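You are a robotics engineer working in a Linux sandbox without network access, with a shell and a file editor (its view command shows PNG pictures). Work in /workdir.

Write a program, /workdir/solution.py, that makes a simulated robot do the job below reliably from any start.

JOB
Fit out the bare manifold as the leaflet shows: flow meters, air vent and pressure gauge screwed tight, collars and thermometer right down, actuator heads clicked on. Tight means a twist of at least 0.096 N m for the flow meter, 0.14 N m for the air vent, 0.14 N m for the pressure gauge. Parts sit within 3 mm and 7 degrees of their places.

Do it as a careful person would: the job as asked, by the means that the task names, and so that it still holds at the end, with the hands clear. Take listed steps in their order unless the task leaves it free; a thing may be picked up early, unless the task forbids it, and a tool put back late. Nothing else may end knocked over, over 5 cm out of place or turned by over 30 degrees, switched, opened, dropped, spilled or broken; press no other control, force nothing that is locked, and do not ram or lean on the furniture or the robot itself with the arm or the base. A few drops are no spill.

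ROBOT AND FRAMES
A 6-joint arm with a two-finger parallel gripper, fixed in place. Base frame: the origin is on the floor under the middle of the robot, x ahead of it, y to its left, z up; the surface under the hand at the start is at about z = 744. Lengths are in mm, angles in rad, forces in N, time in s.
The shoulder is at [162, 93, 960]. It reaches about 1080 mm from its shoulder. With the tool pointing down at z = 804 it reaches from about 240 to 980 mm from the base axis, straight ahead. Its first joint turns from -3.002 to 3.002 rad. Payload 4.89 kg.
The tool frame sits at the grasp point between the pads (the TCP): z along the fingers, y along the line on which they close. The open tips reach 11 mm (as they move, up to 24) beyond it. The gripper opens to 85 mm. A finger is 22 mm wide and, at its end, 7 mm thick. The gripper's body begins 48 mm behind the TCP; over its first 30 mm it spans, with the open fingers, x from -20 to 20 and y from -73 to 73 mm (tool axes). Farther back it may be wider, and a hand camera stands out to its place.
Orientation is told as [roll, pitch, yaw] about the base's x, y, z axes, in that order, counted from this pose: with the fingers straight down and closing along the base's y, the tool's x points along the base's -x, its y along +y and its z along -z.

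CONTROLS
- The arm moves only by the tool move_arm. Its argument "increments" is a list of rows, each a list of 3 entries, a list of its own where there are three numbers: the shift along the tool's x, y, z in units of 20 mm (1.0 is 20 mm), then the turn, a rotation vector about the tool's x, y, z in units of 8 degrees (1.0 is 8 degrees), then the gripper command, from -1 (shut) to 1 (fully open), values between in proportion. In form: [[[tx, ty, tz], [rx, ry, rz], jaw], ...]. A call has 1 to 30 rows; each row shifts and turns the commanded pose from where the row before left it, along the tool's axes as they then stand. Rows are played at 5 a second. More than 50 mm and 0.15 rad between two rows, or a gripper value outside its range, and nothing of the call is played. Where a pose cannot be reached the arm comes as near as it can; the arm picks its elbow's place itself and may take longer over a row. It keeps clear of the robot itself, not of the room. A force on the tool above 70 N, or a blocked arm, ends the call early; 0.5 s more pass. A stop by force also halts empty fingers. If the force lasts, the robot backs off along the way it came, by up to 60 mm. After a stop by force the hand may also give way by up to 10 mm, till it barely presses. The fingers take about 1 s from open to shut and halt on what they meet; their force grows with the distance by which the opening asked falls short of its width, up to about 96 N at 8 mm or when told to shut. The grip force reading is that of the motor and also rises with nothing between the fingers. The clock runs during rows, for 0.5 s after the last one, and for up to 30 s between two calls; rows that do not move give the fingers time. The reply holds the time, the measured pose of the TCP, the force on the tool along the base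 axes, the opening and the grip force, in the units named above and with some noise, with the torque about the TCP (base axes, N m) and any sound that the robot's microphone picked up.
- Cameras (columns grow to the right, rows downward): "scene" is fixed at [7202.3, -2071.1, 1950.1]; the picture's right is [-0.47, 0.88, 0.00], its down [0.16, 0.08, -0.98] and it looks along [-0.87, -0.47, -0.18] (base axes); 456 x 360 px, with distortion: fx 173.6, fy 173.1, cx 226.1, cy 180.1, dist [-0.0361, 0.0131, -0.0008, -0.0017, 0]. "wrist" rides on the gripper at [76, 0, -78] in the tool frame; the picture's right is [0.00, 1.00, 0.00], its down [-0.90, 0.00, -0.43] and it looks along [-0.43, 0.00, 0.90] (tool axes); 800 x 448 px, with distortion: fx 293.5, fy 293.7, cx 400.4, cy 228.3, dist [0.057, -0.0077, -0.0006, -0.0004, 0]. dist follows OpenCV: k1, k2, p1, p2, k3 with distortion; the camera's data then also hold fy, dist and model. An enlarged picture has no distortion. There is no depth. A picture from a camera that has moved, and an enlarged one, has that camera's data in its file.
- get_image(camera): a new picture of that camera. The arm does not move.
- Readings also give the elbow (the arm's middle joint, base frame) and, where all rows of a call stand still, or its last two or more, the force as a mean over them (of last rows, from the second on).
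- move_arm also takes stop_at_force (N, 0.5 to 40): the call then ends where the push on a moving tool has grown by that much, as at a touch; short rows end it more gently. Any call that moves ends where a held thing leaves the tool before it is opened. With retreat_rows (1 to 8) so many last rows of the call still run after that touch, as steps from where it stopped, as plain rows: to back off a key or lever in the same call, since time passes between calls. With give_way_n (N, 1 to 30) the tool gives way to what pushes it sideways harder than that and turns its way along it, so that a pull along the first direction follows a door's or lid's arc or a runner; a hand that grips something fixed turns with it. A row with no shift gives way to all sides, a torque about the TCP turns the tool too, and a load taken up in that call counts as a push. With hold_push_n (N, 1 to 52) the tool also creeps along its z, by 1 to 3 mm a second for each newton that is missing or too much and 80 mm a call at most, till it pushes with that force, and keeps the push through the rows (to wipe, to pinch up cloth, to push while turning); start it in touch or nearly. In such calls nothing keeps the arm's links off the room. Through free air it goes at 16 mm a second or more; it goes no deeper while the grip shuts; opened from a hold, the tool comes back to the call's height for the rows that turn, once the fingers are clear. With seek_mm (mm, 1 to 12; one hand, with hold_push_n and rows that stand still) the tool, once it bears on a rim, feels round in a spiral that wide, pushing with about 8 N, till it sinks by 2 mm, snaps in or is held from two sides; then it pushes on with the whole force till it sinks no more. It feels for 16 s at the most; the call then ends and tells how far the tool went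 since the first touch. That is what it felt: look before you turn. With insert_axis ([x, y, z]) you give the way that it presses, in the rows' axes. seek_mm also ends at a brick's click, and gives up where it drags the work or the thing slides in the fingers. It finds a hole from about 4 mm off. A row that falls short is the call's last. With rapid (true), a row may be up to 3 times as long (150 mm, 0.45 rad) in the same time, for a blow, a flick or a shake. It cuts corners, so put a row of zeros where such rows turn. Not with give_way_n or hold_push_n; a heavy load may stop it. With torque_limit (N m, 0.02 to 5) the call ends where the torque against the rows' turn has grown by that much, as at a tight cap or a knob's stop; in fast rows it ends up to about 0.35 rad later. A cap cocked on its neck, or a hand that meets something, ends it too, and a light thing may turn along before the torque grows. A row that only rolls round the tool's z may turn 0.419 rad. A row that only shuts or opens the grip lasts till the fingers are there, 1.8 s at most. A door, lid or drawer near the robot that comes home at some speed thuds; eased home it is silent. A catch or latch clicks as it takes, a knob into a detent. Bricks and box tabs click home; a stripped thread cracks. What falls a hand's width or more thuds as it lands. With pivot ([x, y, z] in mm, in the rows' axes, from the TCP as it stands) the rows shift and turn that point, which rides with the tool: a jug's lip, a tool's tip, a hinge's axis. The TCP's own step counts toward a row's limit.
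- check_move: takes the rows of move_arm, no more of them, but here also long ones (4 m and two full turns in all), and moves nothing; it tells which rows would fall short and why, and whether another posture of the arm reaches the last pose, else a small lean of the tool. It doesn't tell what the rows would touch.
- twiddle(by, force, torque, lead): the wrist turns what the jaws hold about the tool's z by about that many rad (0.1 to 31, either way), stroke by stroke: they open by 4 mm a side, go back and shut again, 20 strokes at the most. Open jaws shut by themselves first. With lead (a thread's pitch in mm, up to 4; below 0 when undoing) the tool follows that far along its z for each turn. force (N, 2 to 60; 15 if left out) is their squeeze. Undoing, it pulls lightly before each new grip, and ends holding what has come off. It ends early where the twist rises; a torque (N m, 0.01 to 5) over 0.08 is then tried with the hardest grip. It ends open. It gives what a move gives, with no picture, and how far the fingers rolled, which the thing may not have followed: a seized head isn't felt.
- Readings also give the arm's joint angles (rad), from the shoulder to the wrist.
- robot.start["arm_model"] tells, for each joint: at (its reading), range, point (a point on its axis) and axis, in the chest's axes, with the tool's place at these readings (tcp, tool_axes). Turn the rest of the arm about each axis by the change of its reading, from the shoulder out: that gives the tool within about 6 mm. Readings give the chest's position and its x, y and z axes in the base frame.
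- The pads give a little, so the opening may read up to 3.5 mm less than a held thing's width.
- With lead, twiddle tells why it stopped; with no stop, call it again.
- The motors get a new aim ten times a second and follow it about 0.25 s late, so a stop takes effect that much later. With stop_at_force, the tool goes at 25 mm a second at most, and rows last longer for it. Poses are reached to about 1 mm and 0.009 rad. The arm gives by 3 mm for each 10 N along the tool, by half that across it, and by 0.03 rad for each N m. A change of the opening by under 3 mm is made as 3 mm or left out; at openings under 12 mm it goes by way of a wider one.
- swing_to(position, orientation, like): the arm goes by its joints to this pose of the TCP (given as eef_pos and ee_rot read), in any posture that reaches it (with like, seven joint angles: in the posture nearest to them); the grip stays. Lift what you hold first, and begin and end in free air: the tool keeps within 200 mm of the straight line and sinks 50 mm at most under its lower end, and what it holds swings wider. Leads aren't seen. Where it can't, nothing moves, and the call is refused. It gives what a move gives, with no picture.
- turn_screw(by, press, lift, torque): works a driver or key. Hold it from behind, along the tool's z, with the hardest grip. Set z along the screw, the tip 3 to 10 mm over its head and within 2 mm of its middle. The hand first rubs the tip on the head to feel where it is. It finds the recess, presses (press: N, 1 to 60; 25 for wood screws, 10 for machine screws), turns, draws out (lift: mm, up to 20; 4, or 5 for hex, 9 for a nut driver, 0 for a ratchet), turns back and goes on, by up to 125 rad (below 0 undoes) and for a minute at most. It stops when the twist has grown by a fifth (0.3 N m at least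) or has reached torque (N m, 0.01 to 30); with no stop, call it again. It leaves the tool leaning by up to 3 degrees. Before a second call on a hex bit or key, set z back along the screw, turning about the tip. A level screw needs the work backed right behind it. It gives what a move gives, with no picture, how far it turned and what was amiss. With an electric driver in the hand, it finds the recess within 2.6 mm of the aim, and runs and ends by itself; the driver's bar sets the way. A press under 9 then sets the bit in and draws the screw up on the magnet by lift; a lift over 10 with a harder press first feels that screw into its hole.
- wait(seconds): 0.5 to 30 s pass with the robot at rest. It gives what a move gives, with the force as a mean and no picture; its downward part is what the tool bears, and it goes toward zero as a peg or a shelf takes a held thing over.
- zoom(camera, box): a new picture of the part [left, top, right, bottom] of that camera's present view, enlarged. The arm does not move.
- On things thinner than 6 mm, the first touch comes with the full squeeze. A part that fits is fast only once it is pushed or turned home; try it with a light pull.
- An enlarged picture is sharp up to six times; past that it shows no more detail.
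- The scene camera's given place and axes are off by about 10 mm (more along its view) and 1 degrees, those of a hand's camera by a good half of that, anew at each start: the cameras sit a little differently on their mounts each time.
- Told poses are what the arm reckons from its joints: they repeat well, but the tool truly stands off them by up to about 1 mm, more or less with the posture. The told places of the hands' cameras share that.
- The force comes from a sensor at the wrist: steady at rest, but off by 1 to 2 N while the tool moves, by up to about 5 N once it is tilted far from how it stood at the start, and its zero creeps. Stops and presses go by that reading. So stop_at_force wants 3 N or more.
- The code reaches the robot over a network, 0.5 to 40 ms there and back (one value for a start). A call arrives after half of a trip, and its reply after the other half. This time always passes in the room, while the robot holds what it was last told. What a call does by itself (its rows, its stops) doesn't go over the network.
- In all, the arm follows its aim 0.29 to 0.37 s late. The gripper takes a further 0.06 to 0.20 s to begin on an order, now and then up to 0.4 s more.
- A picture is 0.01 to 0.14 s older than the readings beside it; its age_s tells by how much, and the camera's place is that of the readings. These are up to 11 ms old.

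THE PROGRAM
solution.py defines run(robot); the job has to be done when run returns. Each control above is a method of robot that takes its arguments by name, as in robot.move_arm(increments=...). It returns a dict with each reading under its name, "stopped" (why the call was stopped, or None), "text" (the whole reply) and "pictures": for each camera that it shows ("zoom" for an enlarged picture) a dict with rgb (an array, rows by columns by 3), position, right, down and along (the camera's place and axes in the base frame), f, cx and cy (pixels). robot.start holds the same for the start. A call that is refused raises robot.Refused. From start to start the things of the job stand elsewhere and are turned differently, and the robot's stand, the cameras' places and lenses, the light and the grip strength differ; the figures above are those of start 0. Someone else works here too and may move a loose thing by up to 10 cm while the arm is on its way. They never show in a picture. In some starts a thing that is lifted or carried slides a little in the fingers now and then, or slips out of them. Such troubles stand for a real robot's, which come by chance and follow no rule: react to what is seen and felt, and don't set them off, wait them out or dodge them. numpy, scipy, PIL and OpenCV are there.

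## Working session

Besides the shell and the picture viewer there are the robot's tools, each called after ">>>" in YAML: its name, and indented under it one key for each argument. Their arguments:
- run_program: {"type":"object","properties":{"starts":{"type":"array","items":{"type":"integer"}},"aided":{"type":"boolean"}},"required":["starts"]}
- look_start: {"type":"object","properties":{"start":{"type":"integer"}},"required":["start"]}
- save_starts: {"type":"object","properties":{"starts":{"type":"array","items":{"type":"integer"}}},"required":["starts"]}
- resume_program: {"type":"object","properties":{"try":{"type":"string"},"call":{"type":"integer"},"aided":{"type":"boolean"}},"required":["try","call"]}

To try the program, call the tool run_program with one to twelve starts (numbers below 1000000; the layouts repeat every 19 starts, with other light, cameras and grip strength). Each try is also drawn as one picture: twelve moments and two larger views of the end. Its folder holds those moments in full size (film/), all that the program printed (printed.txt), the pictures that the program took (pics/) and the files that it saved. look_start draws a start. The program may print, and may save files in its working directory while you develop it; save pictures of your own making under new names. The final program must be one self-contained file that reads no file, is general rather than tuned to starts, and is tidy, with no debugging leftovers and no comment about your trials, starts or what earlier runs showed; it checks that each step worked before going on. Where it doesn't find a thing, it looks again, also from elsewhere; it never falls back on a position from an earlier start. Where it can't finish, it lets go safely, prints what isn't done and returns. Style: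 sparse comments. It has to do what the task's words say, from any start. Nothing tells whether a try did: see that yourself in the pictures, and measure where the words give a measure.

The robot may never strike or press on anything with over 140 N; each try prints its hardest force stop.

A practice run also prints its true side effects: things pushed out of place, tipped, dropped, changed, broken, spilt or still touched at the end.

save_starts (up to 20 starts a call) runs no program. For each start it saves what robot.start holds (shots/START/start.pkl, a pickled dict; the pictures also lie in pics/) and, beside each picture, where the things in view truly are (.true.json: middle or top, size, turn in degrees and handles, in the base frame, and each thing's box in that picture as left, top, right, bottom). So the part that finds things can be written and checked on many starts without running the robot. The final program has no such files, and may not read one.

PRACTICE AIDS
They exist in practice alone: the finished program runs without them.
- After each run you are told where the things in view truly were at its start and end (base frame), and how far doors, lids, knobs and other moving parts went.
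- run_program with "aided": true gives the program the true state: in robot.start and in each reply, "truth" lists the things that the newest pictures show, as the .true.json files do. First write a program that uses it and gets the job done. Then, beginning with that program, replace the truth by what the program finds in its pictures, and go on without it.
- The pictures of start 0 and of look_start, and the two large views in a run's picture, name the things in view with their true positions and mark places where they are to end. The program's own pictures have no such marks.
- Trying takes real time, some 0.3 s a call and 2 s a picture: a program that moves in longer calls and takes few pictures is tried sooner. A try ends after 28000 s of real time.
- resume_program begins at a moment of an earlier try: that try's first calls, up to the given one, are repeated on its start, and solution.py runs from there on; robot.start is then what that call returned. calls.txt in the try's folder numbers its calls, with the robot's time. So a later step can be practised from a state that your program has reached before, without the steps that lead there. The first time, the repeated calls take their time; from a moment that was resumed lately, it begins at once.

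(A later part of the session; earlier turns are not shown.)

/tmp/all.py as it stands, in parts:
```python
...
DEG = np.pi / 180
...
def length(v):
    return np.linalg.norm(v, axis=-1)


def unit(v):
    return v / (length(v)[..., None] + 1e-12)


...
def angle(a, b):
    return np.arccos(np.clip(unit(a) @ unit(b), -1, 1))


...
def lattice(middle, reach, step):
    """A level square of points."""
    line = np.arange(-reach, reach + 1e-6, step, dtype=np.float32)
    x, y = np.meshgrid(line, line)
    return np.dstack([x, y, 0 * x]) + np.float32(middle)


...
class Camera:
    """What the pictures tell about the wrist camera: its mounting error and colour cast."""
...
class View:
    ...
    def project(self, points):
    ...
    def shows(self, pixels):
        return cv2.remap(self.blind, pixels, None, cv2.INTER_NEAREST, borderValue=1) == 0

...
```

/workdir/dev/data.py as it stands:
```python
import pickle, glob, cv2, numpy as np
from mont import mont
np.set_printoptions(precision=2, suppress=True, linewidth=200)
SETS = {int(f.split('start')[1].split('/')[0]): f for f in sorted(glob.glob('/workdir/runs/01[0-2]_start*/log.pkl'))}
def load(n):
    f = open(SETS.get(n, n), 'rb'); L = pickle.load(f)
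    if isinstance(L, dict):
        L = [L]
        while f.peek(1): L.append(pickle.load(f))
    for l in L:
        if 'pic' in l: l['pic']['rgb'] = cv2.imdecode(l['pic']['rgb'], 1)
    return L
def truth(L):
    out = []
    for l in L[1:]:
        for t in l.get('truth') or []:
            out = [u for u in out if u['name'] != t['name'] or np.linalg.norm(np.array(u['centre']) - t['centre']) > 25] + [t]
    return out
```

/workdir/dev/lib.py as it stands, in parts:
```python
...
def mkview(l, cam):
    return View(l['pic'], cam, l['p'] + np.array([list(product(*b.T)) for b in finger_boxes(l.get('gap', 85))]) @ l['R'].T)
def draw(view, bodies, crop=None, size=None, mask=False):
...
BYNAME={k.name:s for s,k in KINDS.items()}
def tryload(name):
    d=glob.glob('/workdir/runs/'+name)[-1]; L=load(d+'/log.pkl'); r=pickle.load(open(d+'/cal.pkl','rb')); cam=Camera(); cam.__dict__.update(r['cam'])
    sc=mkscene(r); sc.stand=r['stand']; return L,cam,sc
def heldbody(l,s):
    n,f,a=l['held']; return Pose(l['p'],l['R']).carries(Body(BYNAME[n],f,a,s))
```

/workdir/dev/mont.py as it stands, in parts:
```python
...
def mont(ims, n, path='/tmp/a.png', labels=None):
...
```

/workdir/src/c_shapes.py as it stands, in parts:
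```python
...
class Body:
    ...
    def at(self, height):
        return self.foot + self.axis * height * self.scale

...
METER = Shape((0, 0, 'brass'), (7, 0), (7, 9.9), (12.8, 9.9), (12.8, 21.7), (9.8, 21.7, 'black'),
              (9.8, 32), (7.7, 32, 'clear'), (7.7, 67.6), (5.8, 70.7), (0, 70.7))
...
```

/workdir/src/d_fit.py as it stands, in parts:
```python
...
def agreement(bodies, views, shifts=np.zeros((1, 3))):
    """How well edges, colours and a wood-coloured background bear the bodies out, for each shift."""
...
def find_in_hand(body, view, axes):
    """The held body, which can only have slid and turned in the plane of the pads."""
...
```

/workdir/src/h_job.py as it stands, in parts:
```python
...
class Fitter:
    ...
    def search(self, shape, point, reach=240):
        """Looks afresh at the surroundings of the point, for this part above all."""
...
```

```bash
cd /workdir && sed -i 's/s\/ cpu .\*\/\//s\/ cpu .*\/\/; s\/stops so far.* N\/\//' lg; ./lg 014_start48 175 240 'pic'; echo; ./lg 014_start53 290 345 'mv|<(meter|head|vent|gauge|therm)'
```

```text
 175 332.5 mv 11 [322.5, -578.7, 929.8] q6 -0.78 F [0.1 0.3 0.4] Tz -0.01 gap 30.8 0 
 177 336.5 < inspect [None [V27 V28]]
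 177 336.5 > search [flow meter [290.5 -559.9 776.2]]
 178 336.5 mv 1 [322.4, -578.7, 929.7] q6 -0.78 F [-0.1 0.1 0.2] Tz -0.01 gap 84.7 0 
 180 338.4 mv 14 [322.2, -518.9, 1026.9] q6 0.96 F [0.2 0.3 -0.2] Tz -0.02 gap 84.7 0 
 184 342.9 mv 11 [330.7, -654.7, 1012.2] q6 -0.16 F [0. 1. 0.] Tz 0.0 gap 84.7 0 
 188 346.9 mv 11 [239.5, -552.6, 1026.4] q6 -1.45 F [-0.3 -0.9 1. ] Tz 0.05 gap 84.7 0 
 192 350.8 mv 10 [266.0, -498.6, 1024.2] q6 -0.27 F [0. -0.3 0.6] Tz 0.01 gap 84.7 0 
 194 354.6 <collar [857.5 -181.2 756.5] lean 0 az 129 s0.78 err [0.5 -1.2 1.5] tilt 0>
 194 354.6 <collar [757.3 -59.2 756. ] lean 0 az 155 s0.77 err [0.3 -0.2 1. ] tilt 0>
 194 354.6 <collar [781.5 -118.4 756.2] lean 0 az 176 s0.76 err [0.5 -0.4 1.2] tilt 0>
 194 354.6 <head [598. -743.9 768.9] lean 92 az 101 s0.52 err [1. -1.9 0.9] tilt 91>
 194 354.6 <meter [711.2 -196.7 801.6] lean 0 az 144 s0.50 err [1.2 -0.7 0.6] tilt 0>
 194 354.6 <head [395.3 -731.7 768.1] lean 85 az -97 s0.48 err [0.3 -0.7 0.1] tilt 91>
 194 354.6 <vent [509. -633.4 801.1] lean 0 az 53 s0.40 err [0. -0.4 1.1] tilt 0>
 194 354.6 <thermometer [295.7 -478.6 766.7] lean 0 az 23 s0.78 err [0.7 0.4 0.7] tilt 0>
 194 354.6 <gauge [447.3 -602.5 786.9] lean 0 az 136 s0.67 err [0.3 -0.5 0.9] tilt 0>
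 194 354.6 <meter [277.8 -560.5 759.4] lean 95 az 176 s0.56 err [0.8 -0.5 0.4] tilt 95>
 194 354.6 <head [263.6 -652.7 768.1] lean 85 az -113 s0.54 err [0.6 -0.7 0.1] tilt 90>
 194 354.6 <collar [857.5 -181.2 756.5] lean 0 az 129 s0.78 err [0.5 -1.2 1.5] tilt 0>
 194 354.6 <collar [757.3 -59.2 756. ] lean 0 az 155 s0.77 err [0.3 -0.2 1. ] tilt 0>
 194 354.6 <collar [781.5 -118.4 756.2] lean 0 az 176 s0.76 err [0.5 -0.4 1.2] tilt 0>
 194 354.6 <head [598. -743.9 768.9] lean 92 az 101 s0.52 err [1. -1.9 0.9] tilt 91>
 194 354.6 <meter [711.2 -196.7 801.6] lean 0 az 144 s0.50 err [1.2 -0.7 0.6] tilt 0>
 194 354.6 <head [395.3 -731.7 768.1] lean 85 az -97 s0.48 err [0.3 -0.7 0.1] tilt 91>
 194 354.6 <vent [509. -633.4 801.1] lean 0 az 53 s0.40 err [0. -0.4 1.1] tilt 0>
 194 354.6 <thermometer [295.7 -478.6 766.7] lean 0 az 23 s0.78 err [0.7 0.4 0.7] tilt 0>
 194 354.6 <gauge [447.3 -602.5 786.9] lean 0 az 136 s0.67 err [0.3 -0.5 0.9] tilt 0>
 194 354.6 <meter [277.8 -560.5 759.4] lean 95 az 176 s0.56 err [0.8 -0.5 0.4] tilt 95>
 194 354.6 <head [263.6 -652.7 768.1] lean 85 az -113 s0.54 err [0.6 -0.7 0.1] tilt 90>
 196 354.6 mv 6 [278.7, -560.2, 917.6] q6 0.42 F [0.2 0.7 0.4] Tz -0.01 gap 84.7 0 
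 200 364.5 mv 11 [310.2, -580.6, 912.9] q6 -0.78 F [0.2 0.3 0.4] Tz 0.0 gap 84.7 0 
 202 368.5 < inspect [<meter [277.8 -560.5 759.2] lean 95 az 176 s0.53 err [0.8 -0.5 0.2] tilt 95> [V33 V34]]
 204 368.5 mv 7 [261.9, -559.0, 828.6] q6 -1.53 F [-0.4 -1.4 1.8] Tz 0.1 gap 35.2 0 
 207 372.3 mv 15 stop_a=7 [279.8, -560.4, 776.7] q6 -1.49 F [-0.4 -1.1 1.5] Tz 0.07 gap 35.2 0 
 208 376.0 mv 1 [279.7, -560.4, 776.8] q6 -1.49 F [-0.3 -1.1 1.9] Tz 0.07 gap 26.8 66 
 209 377.5 mv 6 [279.9, -560.9, 816.5] q6 -1.49 F [-0.1 -0.9 1. ] Tz 0.05 gap 26.8 66 
 209 379.3 > bring 
 209 379.3 > lay_down 
 211 379.3 mv 25 [619.0, -634.0, 802.3] q6 0.88 F [0.3 0.3 0.2] Tz 0.0 gap 26.8 65 
 212 385.1 mv 15 stop_a=4 [618.8, -632.9, 777.8] q6 0.88 F [-0.2 1. 3.6] Tz -0.02 gap 26.8 66 
 213 388.8 mv 1 [619.0, -632.9, 775.8] q6 0.88 F [0.5 0.6 0.4] Tz 0.0 gap 39.2 0 
 214 390.0 mv 6 [623.9, -615.2, 838.4] q6 0.90 F [0.4 0.1 -0.4] Tz -0.02 gap 39.2 0 
 216 391.9 mv 5 [620.3, -629.6, 919.2] q6 0.47 F [0. 0.1 0.5] Tz 0.0 gap 39.2 0 
 220 394.6 mv 11 [656.6, -637.7, 913.8] q6 -0.73 F [0.1 -0.1 0.5] Tz 0.0 gap 39.2 0 
 222 398.6 < inspect [<meter [620. -629.5 760. ] lean 94 az 75 s0.53 err [0. -0.5 1. ] tilt 95> [V36 V37]]
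 224 398.6 mv 14 [623.9, -614.7, 829.0] q6 0.89 F [0.3 0.3 0.2] Tz 0.0 gap 35.2 0 
 227 403.9 mv 15 stop_a=7 [619.6, -632.0, 777.0] q6 0.87 F [0.2 0.2 0.4] Tz 0.0 gap 35.2 0 
 228 407.6 mv 1 [619.6, -632.0, 777.1] q6 0.87 F [0.2 0.2 0.8] Tz 0.0 gap 26.8 66 
 229 409.2 mv 6 [619.4, -632.1, 817.8] q6 0.87 F [0.2 0.5 -0.4] Tz -0.02 gap 26.8 65 
 229 411.1 > bring 
 229 411.1 > lay_down 
 231 411.1 mv 2 [618.3, -633.7, 803.2] q6 0.88 F [0.3 0.2 -0.4] Tz -0.02 gap 26.8 66 
 232 412.3 mv 15 stop_a=4 [618.4, -633.6, 777.5] q6 0.88 F [0.6 0.4 0.9] Tz -0.01 gap 26.8 66 
 233 415.9 mv 1 [618.3, -633.5, 776.4] q6 0.88 F [0.5 0. 0.4] Tz 0.0 gap 38.7 0 
 234 417.2 mv 6 [623.5, -615.2, 838.8] q6 0.90 F [0.2 0.2 -0.2] Tz -0.01 gap 38.7 0 
 236 419.0 mv 5 [620.5, -630.0, 919.6] q6 0.47 F [0. 0. 0.2] Tz 0.0 gap 38.7 0 
 240 421.8 mv 11 [657.0, -638.8, 915.2] q6 -0.73 F [0.1 0.1 0. ] Tz -0.02 gap 38.7 0 

 292 403.8 pic 33
 295 411.2 > bring 
 297 415.5 !! bring SIR 19: the held thing left the tool; the commanded pose is now the measured one
 297 415.5 > recover 
 303 421.9 pic 34
 307 425.7 pic 35
 307 425.7 < seen_over None
 307 425.7 > search [collar [714.7 -309.6 972.1]]
 312 431.7 pic 36
 316 435.4 pic 37
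 320 439.0 pic 38
 324 442.6 pic 39
 324 442.6 <collar [907. -105.3 739.2] lean 0 az 148 s0.81 err [0. -1.3 0.2] tilt 0>
 324 442.6 <collar [847.1 -54.5 739.2] lean 0 az -173 s0.71 err [0.1 -0.5 0.2] tilt 0>
 324 442.6 <collar [907. -105.3 739.2] lean 0 az 148 s0.81 err [0. -1.3 0.2] tilt 0>
 324 442.6 <collar [847.1 -54.5 739.2] lean 0 az -173 s0.71 err [0.1 -0.5 0.2] tilt 0>
 328 446.6 pic 40
 332 450.5 pic 41
 332 450.5 < inspect [<collar [847.1 -54. 738.8] lean 0 az -152 s0.81 err [0.1 -0. -0.2] tilt 0> [V40 V41]]
 332 450.5 > pick 
 336 454.4 pic 42
 339 461.8 > bring 
 343 467.5 pic 43
 343 467.5 < find_in_hand <collar [713.5 -322.1 941.3] lean 1 az -174 s0.58 err [0.5 -0.1 -0.7] tilt 0>
 343 467.5 > enter 
 345 474.2 > push_home 
```

```bash
cd /workdir && grep -n "limit at 70" runs/014_start52/log.txt | cut -c1-30; ./lg 014_start52 500 612 'pic|short' | cut -c1-130; grep short runs/014_start52/log.txt | sed -n '30,36p' | cut -c1-200
```

```text
632: 612  914.4       mv 3 [48
 500 750.4 mv 6 [390.6, -442.5, 933.9] q6 0.17 F [0.1 0.2 -0.7] Tz -0.02 gap 50.0 0
 500 752.2 < finish True
 502 753.2 < seen_over 0.43
 502 753.2 > fit_part [thermometer 5]
 504 753.2 mv 5 [327.9, -512.8, 916.9] q6 0.41 F [0. 0.8 -0.2] Tz 0.0 gap 50.0 0
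 508 756.0 mv 11 [361.2, -530.3, 912.3] q6 -0.78 F [0.3 0.5 -0.4] Tz -0.01 gap 50.0 0
 510 759.9 < inspect [<thermometer [327.1 -513.8 759. ] lean 60 az 56 s0.57 err [0.1 0.2 -0. ] tilt 60> [V56 V57]]
 512 759.9 mv 13 [323.9, -519.0, 830.4] q6 -2.41 F [0. -0.2 0.1] Tz 0.0 gap 53.0 0
 515 766.1 mv 15 stop_a=7 [330.9, -507.7, 777.4] q6 -2.39 F [-0.1 -0.4 -0.5] Tz 0.0 gap 53.0 0
 516 769.8 mv 1 [331.3, -506.9, 777.4] q6 -2.39 F [0.2 -0.2 -0.3] Tz 0.01 gap 35.7 55
 517 771.2 mv 6 [331.2, -507.2, 817.1] q6 -2.39 F [-0.4 -0.3 -1.4] Tz -0.02 gap 35.7 54
 517 773.1 > bring 
 517 773.1 > lay_down 
 519 773.1 mv 30 [723.3, -124.0, 936.6] q6 1.43 F [-0.9 0.5 -1. ] Tz 0.02 gap 35.7 55
 520 779.9 mv 6 [723.3, -124.4, 803.4] q6 1.43 F [-0.6 1.3 -0.5] Tz 0.02 gap 35.7 54
 521 781.8 mv 15 stop_a=4 [723.4, -124.7, 777.4] q6 1.43 F [-1.1 0.5 2.6] Tz 0.03 gap 35.7 54
 522 785.5 mv 1 [723.3, -124.5, 775.7] q6 1.43 F [-0.5 0.8 -0.2] Tz 0.02 gap 48.3 0
 523 786.5 mv 6 [726.4, -107.5, 838.8] q6 1.46 F [-0.9 1. -0.5] Tz 0.02 gap 48.3 0
 525 788.4 mv 9 [724.9, -116.6, 917.2] q6 0.44 F [-0.4 0.7 -1.1] Tz -0.03 gap 48.3 0
 529 791.9 mv 11 [758.4, -100.4, 912.3] q6 -0.76 F [-0.1 0.1 -0.3] Tz -0.01 gap 48.3 0
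 531 795.8 < inspect [<thermometer [724.6 -118.1 758.7] lean 60 az -99 s0.77 err [-0.4 -1.1 -0.3] tilt 60> [V59 V60]]
 533 795.8 mv 21 [717.6, -162.7, 823.4] q6 1.05 F [1.1 -0.4 -0.5] Tz 0.07 gap 52.0 0
 536 802.3 mv 15 stop_a=7 [721.8, -135.9, 776.2] q6 1.09 F [0.6 -0.3 0.2] Tz 0.05 gap 52.0 0
 537 806.0 mv 1 [721.8, -136.0, 776.4] q6 1.09 F [0.9 -0.8 -0.1] Tz 0.07 gap 36.0 52
 538 808.1 mv 6 [721.6, -135.8, 815.9] q6 1.09 F [0.8 -0.2 -1.3] Tz 0.03 gap 36.0 52
 538 810.0 > bring 
 540 810.0 mv 16 [637.5, -336.3, 936.8] q6 0.59 F [-0.8 1.2 -1.4] Tz 0.02 gap 36.0 52
 542 814.9 < find_in_hand <thermometer [639.3 -342.6 911.9] lean 0 az -56 s0.65 err [0.3 -0.6 -0.1] tilt 0>
 542 814.9 > enter 
 543 814.9 mv 24 stop_a=5 [638.3, -335.7, 922.0] q6 0.59 F [0.6 0.6 0.2] Tz -0.01 gap 36.0 52 SIR 12: FORCE
 544 817.9 mv 4 hold_p=9 seek_m=4 [638.5, -334.9, 899.9] q6 0.58 F [-0.5 0.5 0.9] Tz 0.05 gap 36.0 52 the tool went since the firs
 544 826.0 > push_home 
 545 826.0 mv 3 [638.5, -334.9, 899.9] q6 0.58 F [-0.6 -0.1 5.7] Tz 0.07 gap 36.0 52
 546 827.2 mv 3 [638.7, -335.4, 899.9] q6 0.58 F [-3.1 2.9 13.8] Tz 0.03 gap 36.0 52
 547 828.5 mv 3 [638.5, -335.6, 899.7] q6 0.58 F [-0.8 4.6 21.5] Tz 0.02 gap 36.0 52
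 548 829.8 mv 3 [638.6, -335.7, 899.6] q6 0.58 F [-4.5 6.9 31. ] Tz 0.03 gap 36.0 52
 549 831.0 mv 2 [638.6, -335.6, 899.5] q6 0.58 F [-2.8 4.5 34.3] Tz 0.05 gap 36.0 52
 550 832.0 mv 2 [638.6, -335.6, 899.4] q6 0.58 F [-3. 5. 36.1] Tz 0.07 gap 36.0 52
 551 833.1 mv 5 [638.1, -335.1, 899.4] q6 0.58 F [3.1 -3.5 18.5] Tz 0.1 gap 36.0 52
 552 834.8 mv 3 [638.2, -335.0, 899.4] q6 0.58 F [4.1 -6.3 10.3] Tz 0.07 gap 36.0 52
 553 836.0 mv 2 [638.3, -335.1, 899.4] q6 0.58 F [2.3 -3.5 8.9] Tz 0.05 gap 36.0 52
 554 837.0 mv 2 [638.4, -335.1, 899.5] q6 0.58 F [2.5 -3.7 5.1] Tz 0.05 gap 36.0 52
 555 838.1 mv 1 [638.3, -335.1, 899.5] q6 0.58 F [0. -0.5 -0.4] Tz 0.06 gap 43.2 0
 556 840.2 mv 6 [627.4, -302.3, 952.5] q6 0.61 F [0.3 -0.6 -0.5] Tz 0.03 gap 43.2 0
 557 842.0 mv 2 [627.8, -303.6, 954.6] q6 0.61 F [0.5 -0.3 -0.6] Tz 0.03 gap 43.2 0
 557 843.1 < finish True
 559 844.1 < seen_over 1.18
 559 844.1 > fit_part [actuator head 7]
 561 844.1 mv 18 [314.1, -723.0, 925.8] q6 0.46 F [1.3 -0.4 0.3] Tz 0.02 gap 43.2 0
 565 849.5 mv 11 [344.6, -744.7, 921.7] q6 -0.74 F [1.7 -0.6 0.1] Tz -0.01 gap 43.2 0
 567 853.4 < inspect [<head [313.5 -723.8 767.8] lean 90 az -91 s0.59 err [-0.5 0.2 -0.2] tilt 90> [V64 V65]]
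 569 853.4 mv 10 [297.2, -759.2, 826.8] q6 -0.07 F [2.2 -2.1 0. ] Tz 0.04 gap 59.2 0
 572 857.7 mv 15 stop_a=7 [310.0, -732.2, 781.1] q6 -0.06 F [1.9 -2.4 -0.2] Tz 0.03 gap 59.2 0
 573 861.5 mv 1 [310.0, -732.2, 781.3] q6 -0.06 F [2. -2.3 0.4] Tz 0.03 gap 42.5 53
 574 863.5 mv 6 [309.7, -732.8, 821.0] q6 -0.06 F [2.1 -1.8 -0.7] Tz 0.0 gap 42.5 52
 574 865.4 > bring 
 576 865.4 mv 30 [474.2, -340.9, 937.0] q6 -0.04 F [-1.1 0.4 -1.6] Tz 0.06 gap 42.5 52
 577 872.1 mv 3 [474.0, -340.9, 889.2] q6 -0.04 F [-1.3 0.2 -1.6] Tz 0.11 gap 42.5 52
 579 874.4 < find_in_hand <head [482.4 -351.7 880.4] lean 0 az -66 s0.68 err [0.4 -0.7 -0.6] tilt 1>
 579 874.4 > enter 
 580 874.4 mv 16 stop_a=5 [473.2, -340.8, 873.9] q6 -0.04 F [-0.1 -0.2 1. ] Tz 0.04 gap 42.5 52 SIR 13: FORCE
 580 877.8 > push_home 
 581 877.8 mv 2 [473.6, -340.8, 873.5] q6 -0.04 F [-1.8 0.3 4.1] Tz 0.06 gap 42.5 52
 582 878.8 mv 3 [474.1, -341.3, 872.0] q6 -0.04 F [-1.2 2.2 11.6] Tz 0.09 gap 42.5 52
 583 880.1 mv 3 [473.7, -341.0, 870.5] q6 -0.04 F [-2.2 3.7 15.4] Tz 0.1 gap 42.5 53
 584 881.3 mv 3 [473.8, -341.1, 869.6] q6 -0.04 F [-2.9 5.8 24.5] Tz 0.07 gap 42.5 53
 585 882.6 mv 3 [473.7, -340.8, 869.1] q6 -0.04 F [-1.5 3.8 29.5] Tz 0.05 gap 42.5 53
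 586 883.8 mv 2 [473.6, -340.4, 868.5] q6 -0.04 F [-1.2 2.9 34.2] Tz 0.06 gap 42.5 53
 587 884.9 mv 4 [473.7, -340.5, 868.5] q6 -0.04 F [3.7 -0.8 20.4] Tz -0.13 gap 42.5 52
 588 886.3 mv 3 [473.8, -340.6, 868.6] q6 -0.04 F [2.6 -4.3 12.3] Tz 0.21 gap 42.5 52
 589 887.6 mv 2 [473.9, -340.7, 868.7] q6 -0.04 F [2.2 -3.4 7.3] Tz 0.06 gap 42.5 53
 590 888.6 mv 2 [474.1, -340.8, 868.9] q6 -0.04 F [-0.1 -0.9 5.8] Tz 0.12 gap 42.5 53
 591 889.7 mv 1 [474.1, -340.8, 868.9] q6 -0.04 F [0.1 0.1 -0.4] Tz 0.08 gap 50.0 0
 592 891.4 mv 6 [438.1, -296.4, 898.9] q6 -0.05 F [0. 0. -0.3] Tz 0.09 gap 50.0 0
 593 893.2 mv 2 [439.3, -296.8, 901.3] q6 -0.05 F [0. -0.4 -1.3] Tz 0.11 gap 50.0 0
 593 894.2 < finish False
 595 895.3 < seen_over 3.49
 597 895.3 mv 9 [482.3, -350.6, 1015.4] q6 0.39 F [2.2 -1. 0.5] Tz 0.0 gap 50.0 0
 601 898.8 mv 11 [519.3, -353.3, 1010.5] q6 -0.80 F [2.8 -1.7 1.1] Tz -0.02 gap 50.0 0
 603 902.8 < seen_over 3.52
 603 902.8 > press_head 
 604 902.8 mv 1 [519.3, -353.4, 1010.5] q6 -0.79 F [2.6 -1.5 0.5] Tz -0.01 gap 21.1 0
 606 904.1 mv 8 [481.7, -351.4, 979.3] q6 -0.05 F [2.6 -1.1 1. ] Tz -0.01 gap 21.1 0
 607 906.4 mv 7 [481.9, -351.8, 918.0] q6 -0.05 F [0.4 -0.3 0.3] Tz -0.01 gap 21.1 0
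 608 908.4 mv 10 stop_a=5 [481.8, -351.7, 909.6] q6 -0.05 F [0.7 -1. 0.7] Tz 0.0 gap 21.1 0 SIR 8: FORCE
 609 910.6 mv 3 [481.8, -351.7, 909.5] q6 -0.05 F [-0.5 1.1 9.6] Tz -0.03 gap 21.1 0
 610 911.9 mv 3 [481.7, -351.8, 909.5] q6 -0.05 F [-2. 2.8 21.7] Tz 0.0 gap 21.1 1
 611 913.1 mv 3 [482.1, -352.5, 909.2] q6 -0.05 F [-2.1 3.3 30.3] Tz -0.02 gap 21.8 3
 612 914.4 mv 3 [481.8, -352.1, 905.5] q6 -0.05 F [0.1 -0.6 2.1] Tz 0.0 gap 21.1 0 heard: snap  (the readings are from after the s
 653  926.1       short row 5, 6, 7, 8, 9 (row 5: the arm would meet the robot's body; short by 66.0 mm and 0.087 rad; no clear posture reaches the last pose from here; it do
 654  926.1       short row 5, 6, 7 (row 5: the arm would meet the robot's body; short by 14.0 mm and 0.332 rad; another posture of the arm reaches the last pose)
 655  926.1       short row 5, 6, 7, 8 (row 5: the arm would meet the robot's body; short by 6.0 mm and 0.209 rad; another posture of the arm reaches the last pose)
 656  926.1       short row 6, 7, 8, 9 (row 6: the arm would meet the robot's body; short by 8.0 mm and 0.297 rad; another posture of the arm reaches the last pose)
 657  926.1       short row 7, 8, 9 (row 7: the arm would meet the robot's body; short by 56.0 mm and 0.262 rad; another posture of the arm reaches the last pose)
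 658  926.1       short row 6, 7, 8, 9 (row 6: the arm would meet the robot's body; short by 10.0 mm and 0.367 rad; another posture of the arm reaches the last pose)
 659  926.1       short row 7, 8, 9, 10 (row 7: the arm would meet the robot's body; short by 60.0 mm and 0.297 rad; another posture of the arm reaches the last pose)
```

```bash
cd /workdir && ./lg 014_start53 292 299; ./lg 014_start55 330 337; cd dev && cat > t9.py <<'E'
from lib import *
L,cam,sc=tryload('014_start53')
p=np.array([748,-232,767.]); print((p-sc.origin)@sc.axes/sc.scale)
V=[mkview(l,cam) for l in L[34:110] if 'dist' in l['pic']]
V=[v for v in V if v.shows(v.project(lattice(p,12,24))).all()]
V=sorted(V,key=lambda v:length(v.place-p)); out=[]
for v in V:
    if all(angle(v.place-p,u.place-p)>.25 for u in out): out.append(v)
mont([draw(v,[],(p,110),380) for v in out[:8]],4)
E
python t9.py
```

```text
 292 403.8 pic 33
 293 403.8 mv 15 stop_a=7 [773.3, 13.2, 758.8] q6 0.07 F [1.2 -0.1 -0.2] Tz 0.02 gap 49.2 0
 294 407.4 mv 1 [773.3, 13.2, 758.9] q6 0.07 F [1. -0.1 -0.2] Tz 0.03 gap 32.3 30
 295 409.4 mv 6 [773.0, 13.1, 798.6] q6 0.07 F [0.4 0.1 -1.3] Tz 0.0 gap 32.3 30
 295 411.2 > bring 
 297 411.2 mv 22 [714.7, -309.6, 972.1] q6 -0.72 F [0.3 0.1 -0.6] Tz 0.02 gap 28.4 0 heard: thud, thud SIR 19: the held thing left the tool
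 297 415.5 !! bring SIR 19: the held thing left the tool; the commanded pose is now the measured one
 297 415.5 > recover 
 298 415.5 mv 1 [714.6, -310.0, 972.2] q6 -0.72 F [0.8 -0.5 -0.4] Tz 0.02 gap 28.4 0
 299 416.3 mv 6 [714.4, -309.4, 1037.6] q6 -0.72 F [0.7 0.2 -1.1] Tz 0.01 gap 28.4 0
 330 502.5 mv 4 [762.7, -263.3, 823.5] q6 -0.73 F [-0.3 0.1 -4.5] Tz 0.01 gap 48.8 0
 332 505.7 pic 43
 333 505.7 mv 15 stop_a=7 [763.2, -263.6, 769.0] q6 -0.73 F [-0.3 -0.1 -3.8] Tz 0.0 gap 48.8 0
 334 509.4 mv 1 [763.1, -263.6, 769.1] q6 -0.73 F [-0.4 -0.1 -3.8] Tz 0.01 gap 31.9 22
 335 511.5 mv 6 [763.2, -263.7, 809.6] q6 -0.73 F [-1. -0.3 -5.8] Tz 0.0 gap 27.5 0 SIR 6: the held thing left the tool
 335 513.2 !! pick SIR 6: the held thing left the tool; the commanded pose is now the measured one
 335 513.2 > recover 
 336 513.2 mv 1 [763.2, -263.7, 809.4] q6 -0.73 F [-0.9 -0.2 -5.5] Tz -0.01 gap 27.5 0
 337 514.1 mv 6 [763.0, -263.3, 874.4] q6 -0.73 F [-1.2 -0.5 -4.2] Tz -0.01 gap 27.5 0
 337 515.9 > search [collar [763.2 -263.7 809.6]]
[-137.91  -25.94   32.97]
```

View /tmp/a.png

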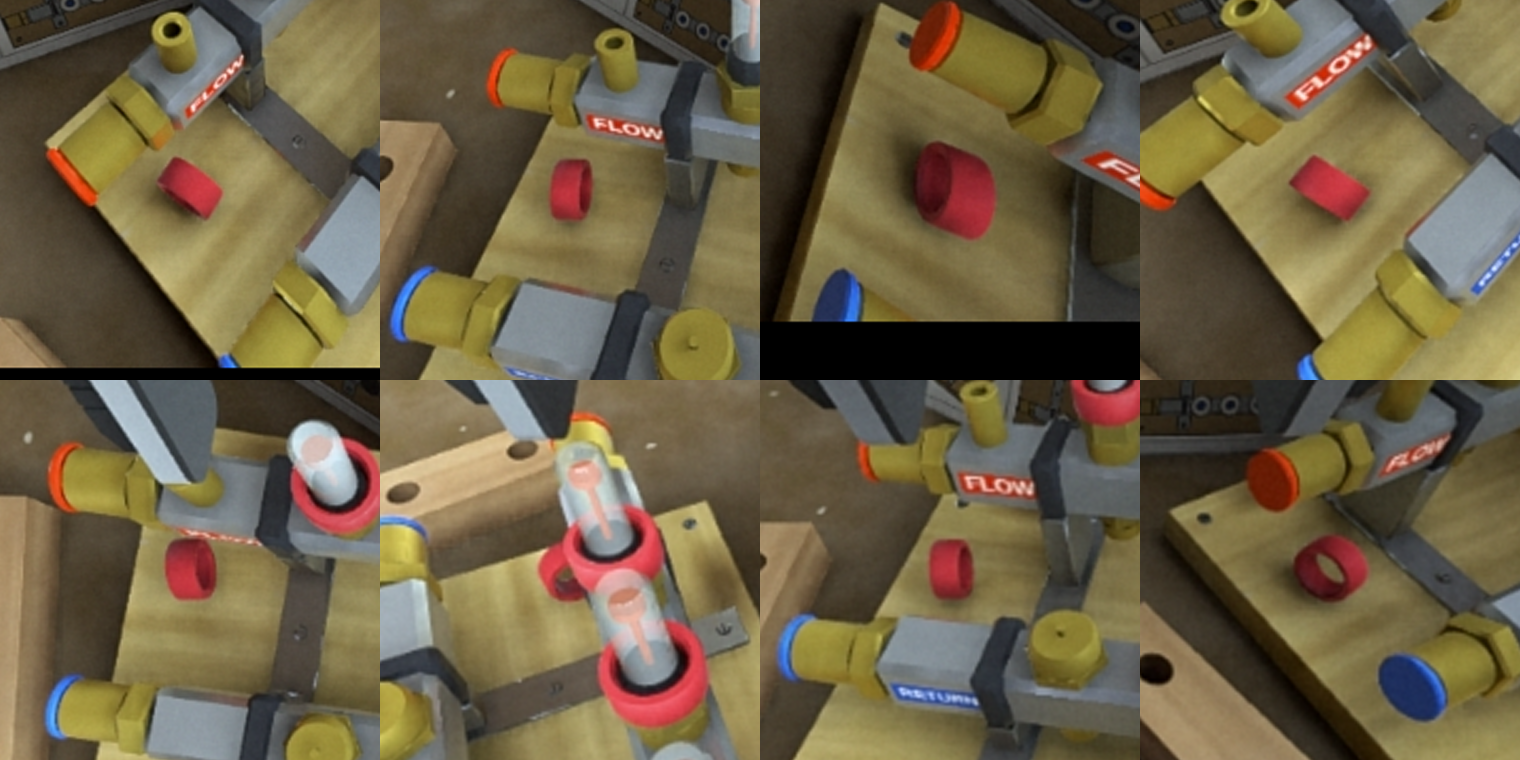

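```bash
cd /workdir/dev && cat > t10.py <<'E'
from lib import *
B=[((-140,-17,66),(140,17,101)),((-176,-15,68),(-140,15,98)),((-140,-113,40),(140,-79,75)),((-176,-111,42),(-140,-81,72))]
for x in (-83,83): B+=[((x-8,-18,18),(x+8,18,101)),((x-8,-114,18),(x+8,-78,75))]
def boxes(v,sc,im,k,off):
    for lo,hi in B:
        C=np.array([sc.at(*c) for c in product(*zip(lo,hi))])
        for i,j in combinations(range(8),2):
            if bin(i^j).count('1')==1:
                q=(v.project(np.linspace(C[i],C[j],9))-off)*k; cv2.polylines(im,[np.int32(q)],False,(0,255,255),1,cv2.LINE_AA)
cands=[]
for name in ['013_start21','014_start38','014_start42','014_start54','014_start47','014_start55']:
    L,cam,sc=tryload(name); mid=sc.at(0,-45,50)
    for i,l in enumerate(L):
        v=mkview(l,cam)
        if v.shows(v.project(lattice(mid,12,24))).all() and length(v.place-mid)<520:
            d=unit((v.place-mid)@sc.axes); cands.append((name,i,d,v,sc))
ims=[]
for want in ([0,-1,.2],[0,1,.2],[1,-.5,0],[-1,-.5,0],[1,.6,0],[-1,.6,0]):
    name,i,d,v,sc=max(cands,key=lambda c:c[2]@want); print(name,i,d)
    c=v.project(sc.at(0,-45,50)); k=1 if v.focal[0]>400 else 2.6
    off=c-np.array([400,250])/k
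    im=cv2.warpAffine(v.rgb,np.float32([[k,0,-off[0]*k],[0,k,-off[1]*k]]),(800,500),flags=cv2.INTER_CUBIC); boxes(v,sc,im,k,off); ims.append(im[::-1,::-1])
mont(ims,2)
E
python t10.py
```

```text
014_start47 69 [ 0.   -0.96  0.28]
014_start42 19 [-0.15  0.53  0.84]
014_start47 74 [ 0.81 -0.42  0.42]
014_start42 72 [-0.92 -0.22  0.33]
014_start42 59 [0.57 0.29 0.77]
014_start42 72 [-0.92 -0.22  0.33]
```

View /tmp/a.png

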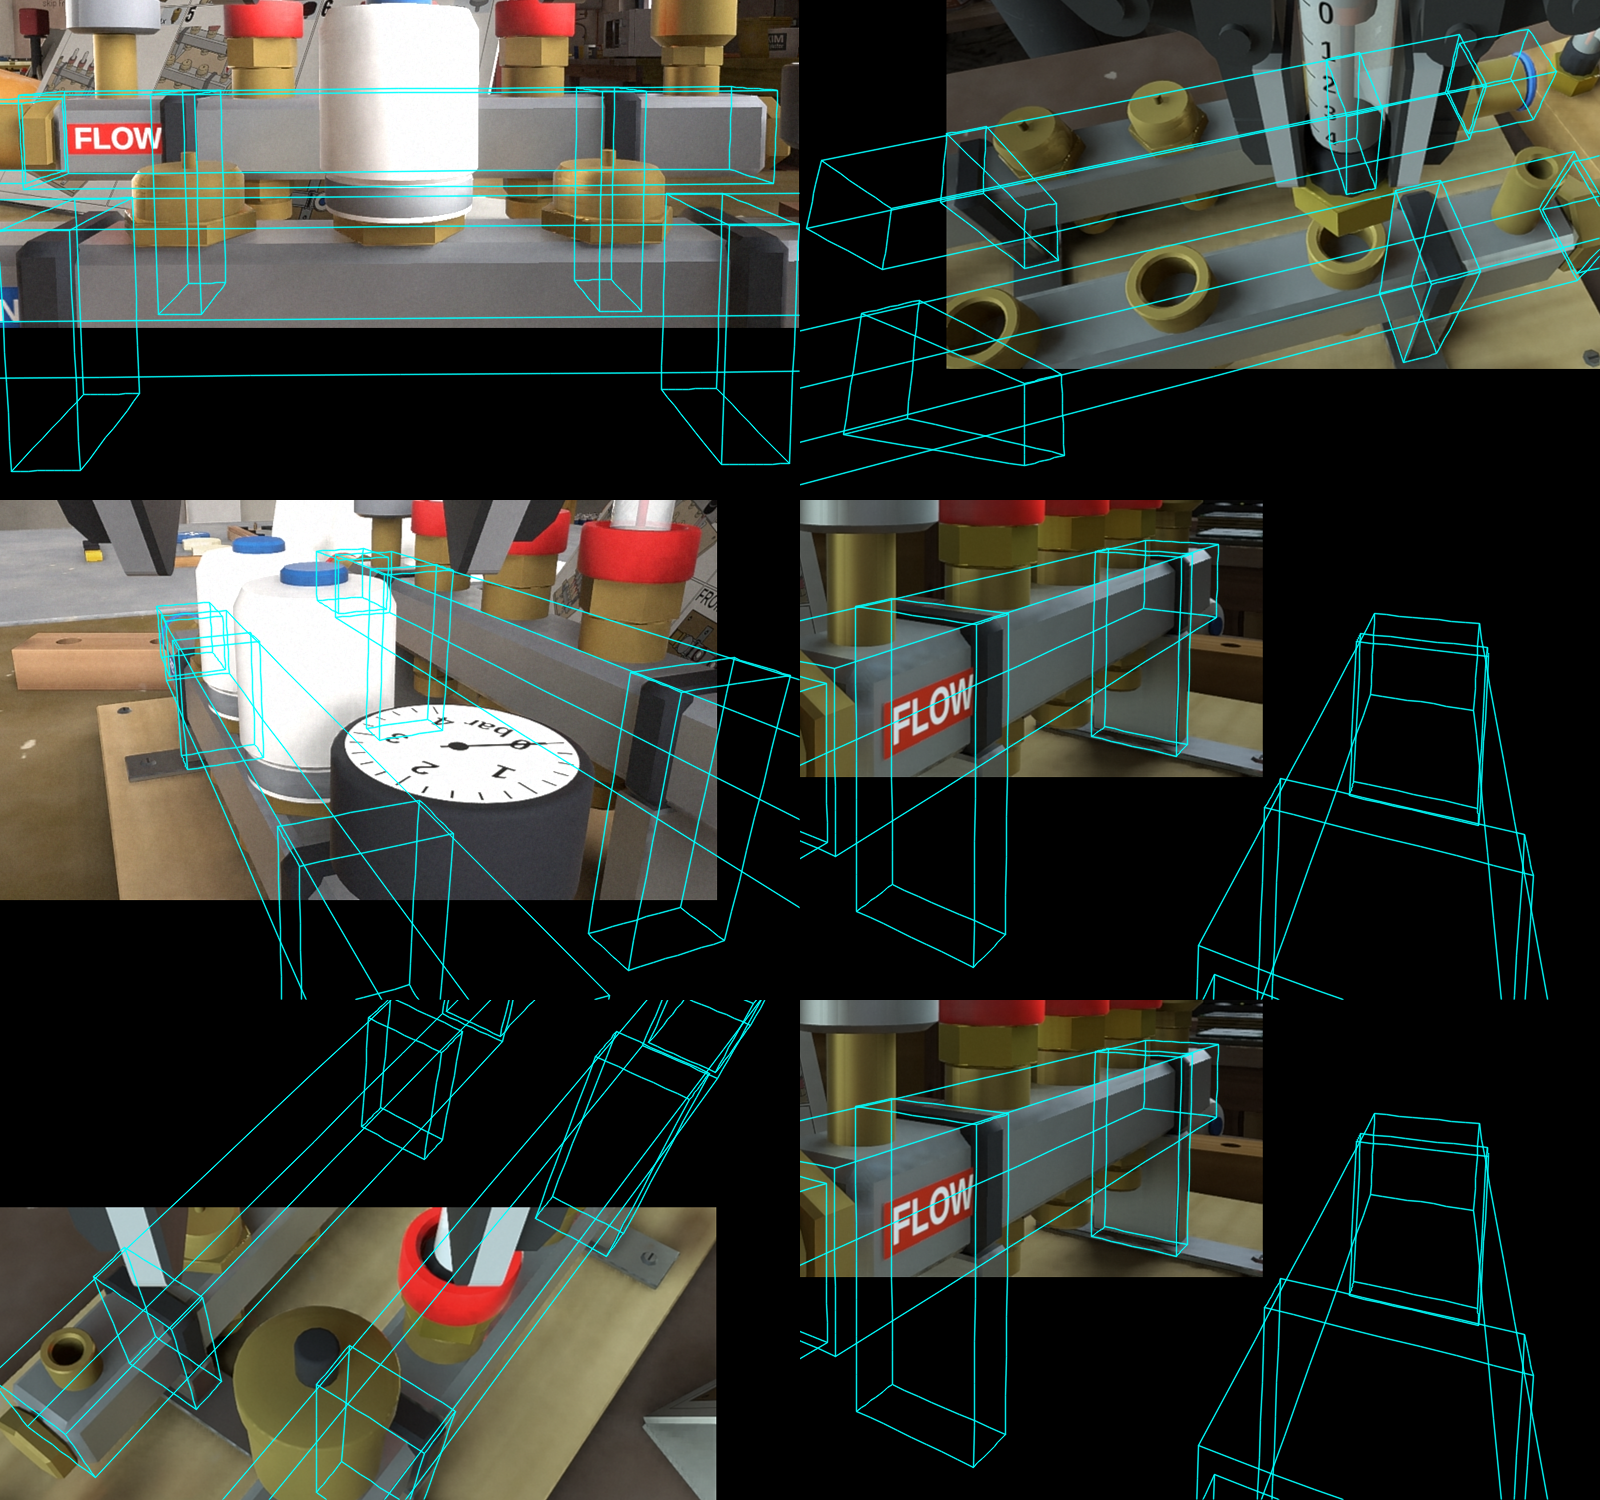

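```bash
cd /workdir && ./lg 014_start47 605 650 'pic|short' | cut -c1-140; grep -h "find_in_hand" runs/014*/log.txt | python -c "
import sys,re,numpy as np
for l in sys.stdin:
    e=np.array(re.search(r'err \[(.*?)\]',l).group(1).split(),float); t=int(re.search(r'tilt (\d+)',l).group(1)); le=int(re.search(r'lean (\d+)',l).group(1)); s=float(re.search(r' s(\d\.\d+)',l).group(1))
    if abs(e).max()>1.6 or t>2 or le>2 or s<.33: print(l.strip()[:150])
"; grep -h "< stroke" runs/014*/log.txt | awk '$5>.09{print $5}' | xargs
```

```text
 606 885.5 mv 11 [381.3, -557.0, 921.9] q6 -0.78 F [1.9 -1. 3. ] Tz -0.03 gap 45.2 0
 608 889.4 < inspect [<head [351.1 -545.9 768.3] lean 92 az -147 s0.78 err [0.1 0.1 0.3] tilt 92> [V75 V76]]
 610 889.4 mv 21 [305.5, -575.1, 809.9] q6 0.69 F [0.4 0.7 4. ] Tz -0.28 gap 54.5 0
 613 895.9 mv 15 stop_a=7 [342.2, -551.7, 776.0] q6 0.73 F [-0.3 0.5 4.3] Tz -0.32 gap 54.5 0
 614 899.6 mv 1 [342.1, -551.7, 776.1] q6 0.73 F [0. 0.3 4.4] Tz -0.28 gap 38.3 22
 615 901.4 mv 6 [342.1, -551.6, 816.3] q6 0.73 F [0.5 0.5 2.9] Tz -0.27 gap 38.3 22
 615 903.2 > bring 
 617 903.2 mv 26 [632.8, -329.9, 881.6] q6 1.23 F [3.7 -0.9 2.1] Tz -0.08 gap 38.3 22
 619 910.1 < find_in_hand <head [631.1 -337.6 871.3] lean 1 az 77 s0.52 err [0.1 0.4 0.3] tilt 0>
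 619 910.1 > enter 
 620 910.1 mv 15 stop_a=5 [633.1, -329.5, 864.1] q6 1.23 F [0.5 0.8 -4.1] Tz -0.03 gap 38.3 22 SIR 12: FORCE
 620 913.3 > push_home 
 621 913.3 mv 3 [632.9, -330.0, 864.9] q6 1.23 F [0.3 2.3 6.7] Tz -0.06 gap 38.3 22
 622 914.6 mv 2 [632.7, -330.3, 864.2] q6 1.23 F [-0.6 4.4 9.6] Tz -0.06 gap 38.3 22
 623 915.6 mv 2 [633.0, -330.0, 863.2] q6 1.23 F [-1. 3. 11.8] Tz -0.03 gap 38.3 22
 624 916.6 mv 2 [633.0, -329.9, 862.8] q6 1.23 F [-1.3 2.6 12.8] Tz -0.05 gap 38.3 22
 625 917.6 mv 2 [632.9, -330.0, 861.2] q6 1.23 F [-0.7 2.8 11.9] Tz -0.07 gap 38.3 22
 626 918.7 mv 2 [632.7, -329.9, 860.6] q6 1.23 F [1. 0.4 12.1] Tz -0.01 gap 38.3 21
 627 919.7 mv 3 [632.8, -329.9, 860.5] q6 1.23 F [1. -1.9 7.7] Tz -0.03 gap 38.3 22
 628 920.9 mv 2 [632.8, -329.9, 860.5] q6 1.23 F [1.4 -2.4 5.8] Tz -0.09 gap 38.3 22
 629 921.9 mv 1 [632.2, -329.0, 859.5] q6 1.23 F [-0.5 -0.7 4.7] Tz -0.09 gap 45.5 0
 630 923.6 mv 6 [641.6, -288.7, 908.8] q6 1.31 F [-0.9 -0.9 4.1] Tz -0.08 gap 45.5 0
 630 925.4 < finish False
 632 926.4 < seen_over 1.92
 632 926.4 > press_head 
 633 926.4 mv 1 [641.6, -288.9, 908.8] q6 1.31 F [-0.7 -0.7 4. ] Tz -0.09 gap 18.3 0
 635 927.9 mv 11 [631.0, -337.7, 966.9] q6 0.02 F [-2.2 -0.6 4. ] Tz -0.01 gap 18.3 0
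 636 930.7 mv 7 [631.0, -337.7, 904.3] q6 0.02 F [0.2 -0.2 1.3] Tz 0.0 gap 18.3 0
 637 932.8 mv 9 stop_a=5 [631.2, -337.8, 896.3] q6 0.02 F [0.6 -0.2 0.7] Tz 0.01 gap 18.3 0 heard: snap SIR 9: FORCE
 638 935.0 mv 6 [631.1, -337.8, 931.3] q6 0.02 F [0.1 -0.1 -0.1] Tz -0.04 gap 18.3 0
 638 936.9 < finish True
 640 937.9 < seen_over 2.08
 642 937.9 mv 5 [631.4, -336.6, 1006.3] q6 0.43 F [0.3 -0.1 0. ] Tz -0.02 gap 18.3 0
 646 940.5 mv 11 [668.4, -333.9, 1002.2] q6 -0.76 F [0.2 -0.5 0.2] Tz 0.0 gap 18.3 0
 648 944.4 < seen_over 1.81
 648 944.4 > withdraw 
 650 944.4 mv 6 [668.3, -333.6, 1069.3] q6 -0.23 F [0.2 -0.4 0.3] Tz -0.01 gap 18.3 0
88  130.9 < find_in_hand <meter [ 643.2 -401.5  902.6] lean 1 az -77 s0.23 err [ 0.2  1.5 -0.4] tilt 7> cpu 0.1
127  186.3 < find_in_hand <meter [ 458.2 -405.5  906. ] lean 4 az 91 s0.49 err [ 0.2  4.5 -4. ] tilt 0> cpu 0.1
131  188.7 < find_in_hand <meter [ 458.1 -408.7  910.2] lean 0 az 89 s0.40 err [ 0.1  4.3 -4.8] tilt 3> cpu 0.1
77  100.1 < find_in_hand <meter [ 527.1 -366.9  897.6] lean 0 az -99 s0.32 err [ 0.1 -0.9  0.6] tilt 0> cpu 0.2
77  103.6 < find_in_hand <meter [ 577.6 -492.5  911.9] lean 0 az 164 s0.45 err [-0.4  0.5 -2.1] tilt 0> cpu 0.1
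472  701.1 < find_in_hand <gauge [ 368.4 -534.9  863.6] lean 0 az -125 s0.74 err [ 0.4  1.1 -2.4] tilt 0> cpu 0.2
0.29 0.20 0.21 1.44 0.83 0.40 0.13 0.58 0.10 0.21 0.13 1.19 1.39 0.20 1.13 0.88 0.13 0.85 0.42 0.20 0.21 0.20 0.40 0.74 0.59 0.25 0.24 0.20 0.13 0.28 0.28 0.14 0.55 0.30 0.63 0.56 0.78 1.34 0.42 0.29 0.24 0.58 0.21 0.23 0.88 1.57 0.20 0.20 0.21 0.54 1.35
```

```bash
cd /workdir/dev && cat > mkhand.py <<'E'
from lib import *
import sys
out=[]
for d in sorted(glob.glob('/workdir/runs/01[34]_*')):
    name=d.split('/')[-1]; L,cam,sc=tryload(name); last=-9
    for i,l in enumerate(L):
        if l['held']:
            if i>last+1:
                q=dict(l); q['pic']=dict(l['pic'],rgb=cv2.imencode('.png',l['pic']['rgb'])[1]); out.append((name,i,q,cam.__dict__,sc.scale))
            last=i
pickle.dump(out,open('hand.pkl','wb')); print(len(out))
E
python mkhand.py; cat >> lib.py <<'E'
def handset(kind=None):
    for name,i,l,c,s in pickle.load(open('/workdir/dev/hand.pkl','rb')):
        if kind in (None,BYNAME[l['held'][0]]):
            cam=Camera(); cam.__dict__.update(c); l['pic']['rgb']=cv2.imdecode(l['pic']['rgb'],1)
            yield name[-2:]+':%d'%i,mkview(l,cam),heldbody(l,s),l['R']
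E
cat > t8.py <<'E'
from lib import *
ims=[];lab=[]
for n,v,b,R in handset(METER):
    f=find_in_hand(b,v,R)
    print(n,agreement([b],[v])[:2,0],agreement([f],[v])[:2,0],(f.middle-b.middle)@R,round(angle(f.axis,b.axis)/DEG,1))
    if n[:2] in('50',) or n in('54:19','55:19','38:19'): ims+=[draw(v,[x],(b.middle,40),500)[:,120:380] for x in (b,f)]; lab+=[n,'fit']
mont(ims[:12],6,labels=lab)
E
python t8.py
```

```text
111
21:19 [0.35 0.8 ] [0.51 0.79] [0.09 0.3  0.41] 0.7
21:24 [0.47 0.83] [0.54 0.8 ] [-0.27 -0.19 -0.13] 0.8
21:29 [0.45 0.81] [0.55 0.81] [0.23 0.12 0.56] 0.8
38:19 [0.5  0.84] [0.5  0.84] [0. 0. 0.] 0.0
38:24 [0.21 0.83] [0.56 0.83] [-0.69 -0.16 -0.51] 0.4
38:29 [0.49 0.82] [0.49 0.82] [0. 0. 0.] 0.0
40:20 [0.47 0.84] [0.58 0.83] [ 0.03 -0.1   0.3 ] 0.6
40:25 [0.52 0.87] [0.52 0.87] [0. 0. 0.] 0.0
40:30 [0.52 0.86] [0.52 0.86] [0. 0. 0.] 0.0
42:19 [0.4  0.78] [0.52 0.77] [ 0.09 -0.28 -0.02] 0.2
42:24 [0.48 0.76] [0.52 0.76] [-0.01 -0.2   0.39] 0.6
42:29 [0.46 0.77] [0.5  0.78] [-0.33 -0.43  0.27] 0.4
47:20 [0.44 0.81] [0.54 0.82] [ 0.24 -0.03  0.54] 0.3
47:25 [0.3  0.83] [0.46 0.84] [-0.29 -0.07 -0.28] 0.3
47:30 [0.43 0.84] [0.47 0.84] [-0.17 -0.18  0.5 ] 0.3
48:19 [0.41 0.82] [0.49 0.82] [0.64 0.07 0.12] 0.3
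48:25 [0.42 0.82] [0.5  0.83] [0.49 0.12 0.72] 1.3
50:19 [0.44 0.86] [0.51 0.86] [-0.02 -0.17  0.72] 0.4
50:24 [0.43 0.85] [0.56 0.88] [-3.63 -0.09  4.66] 3.6
50:30 [0.39 0.86] [0.46 0.83] [ 0.15 -0.03  0.59] 0.6
52:19 [0.56 0.79] [0.56 0.79] [0. 0. 0.] 0.0
52:24 [0.51 0.76] [0.52 0.78] [-0.32  0.15  0.03] 0.4
52:29 [0.39 0.84] [0.45 0.83] [-0.05  0.03  0.8 ] 0.2
53:19 [0.47 0.86] [0.53 0.86] [ 0.27 -0.06  0.25] 0.5
53:24 [0.44 0.87] [0.51 0.86] [0.32 0.03 0.78] 0.6
53:29 [0.47 0.84] [0.47 0.84] [0. 0. 0.] 0.0
54:19 [0.31 0.82] [0.39 0.83] [-0.19 -0.17  0.33] 0.3
54:24 [0.49 0.83] [0.51 0.83] [-0.01 -0.11  0.2 ] 0.6
54:29 [0.17 0.81] [0.39 0.84] [-0.42 -0.16 -0.73] 0.5
55:19 [0.48 0.85] [0.52 0.86] [ 0.31 -0.36 -0.09] 0.1
55:24 [0.39 0.86] [0.55 0.86] [ 0.78 -0.24  0.68] 0.7
55:29 [0.45 0.86] [0.55 0.87] [ 0.46 -0.36  0.47] 0.4
```

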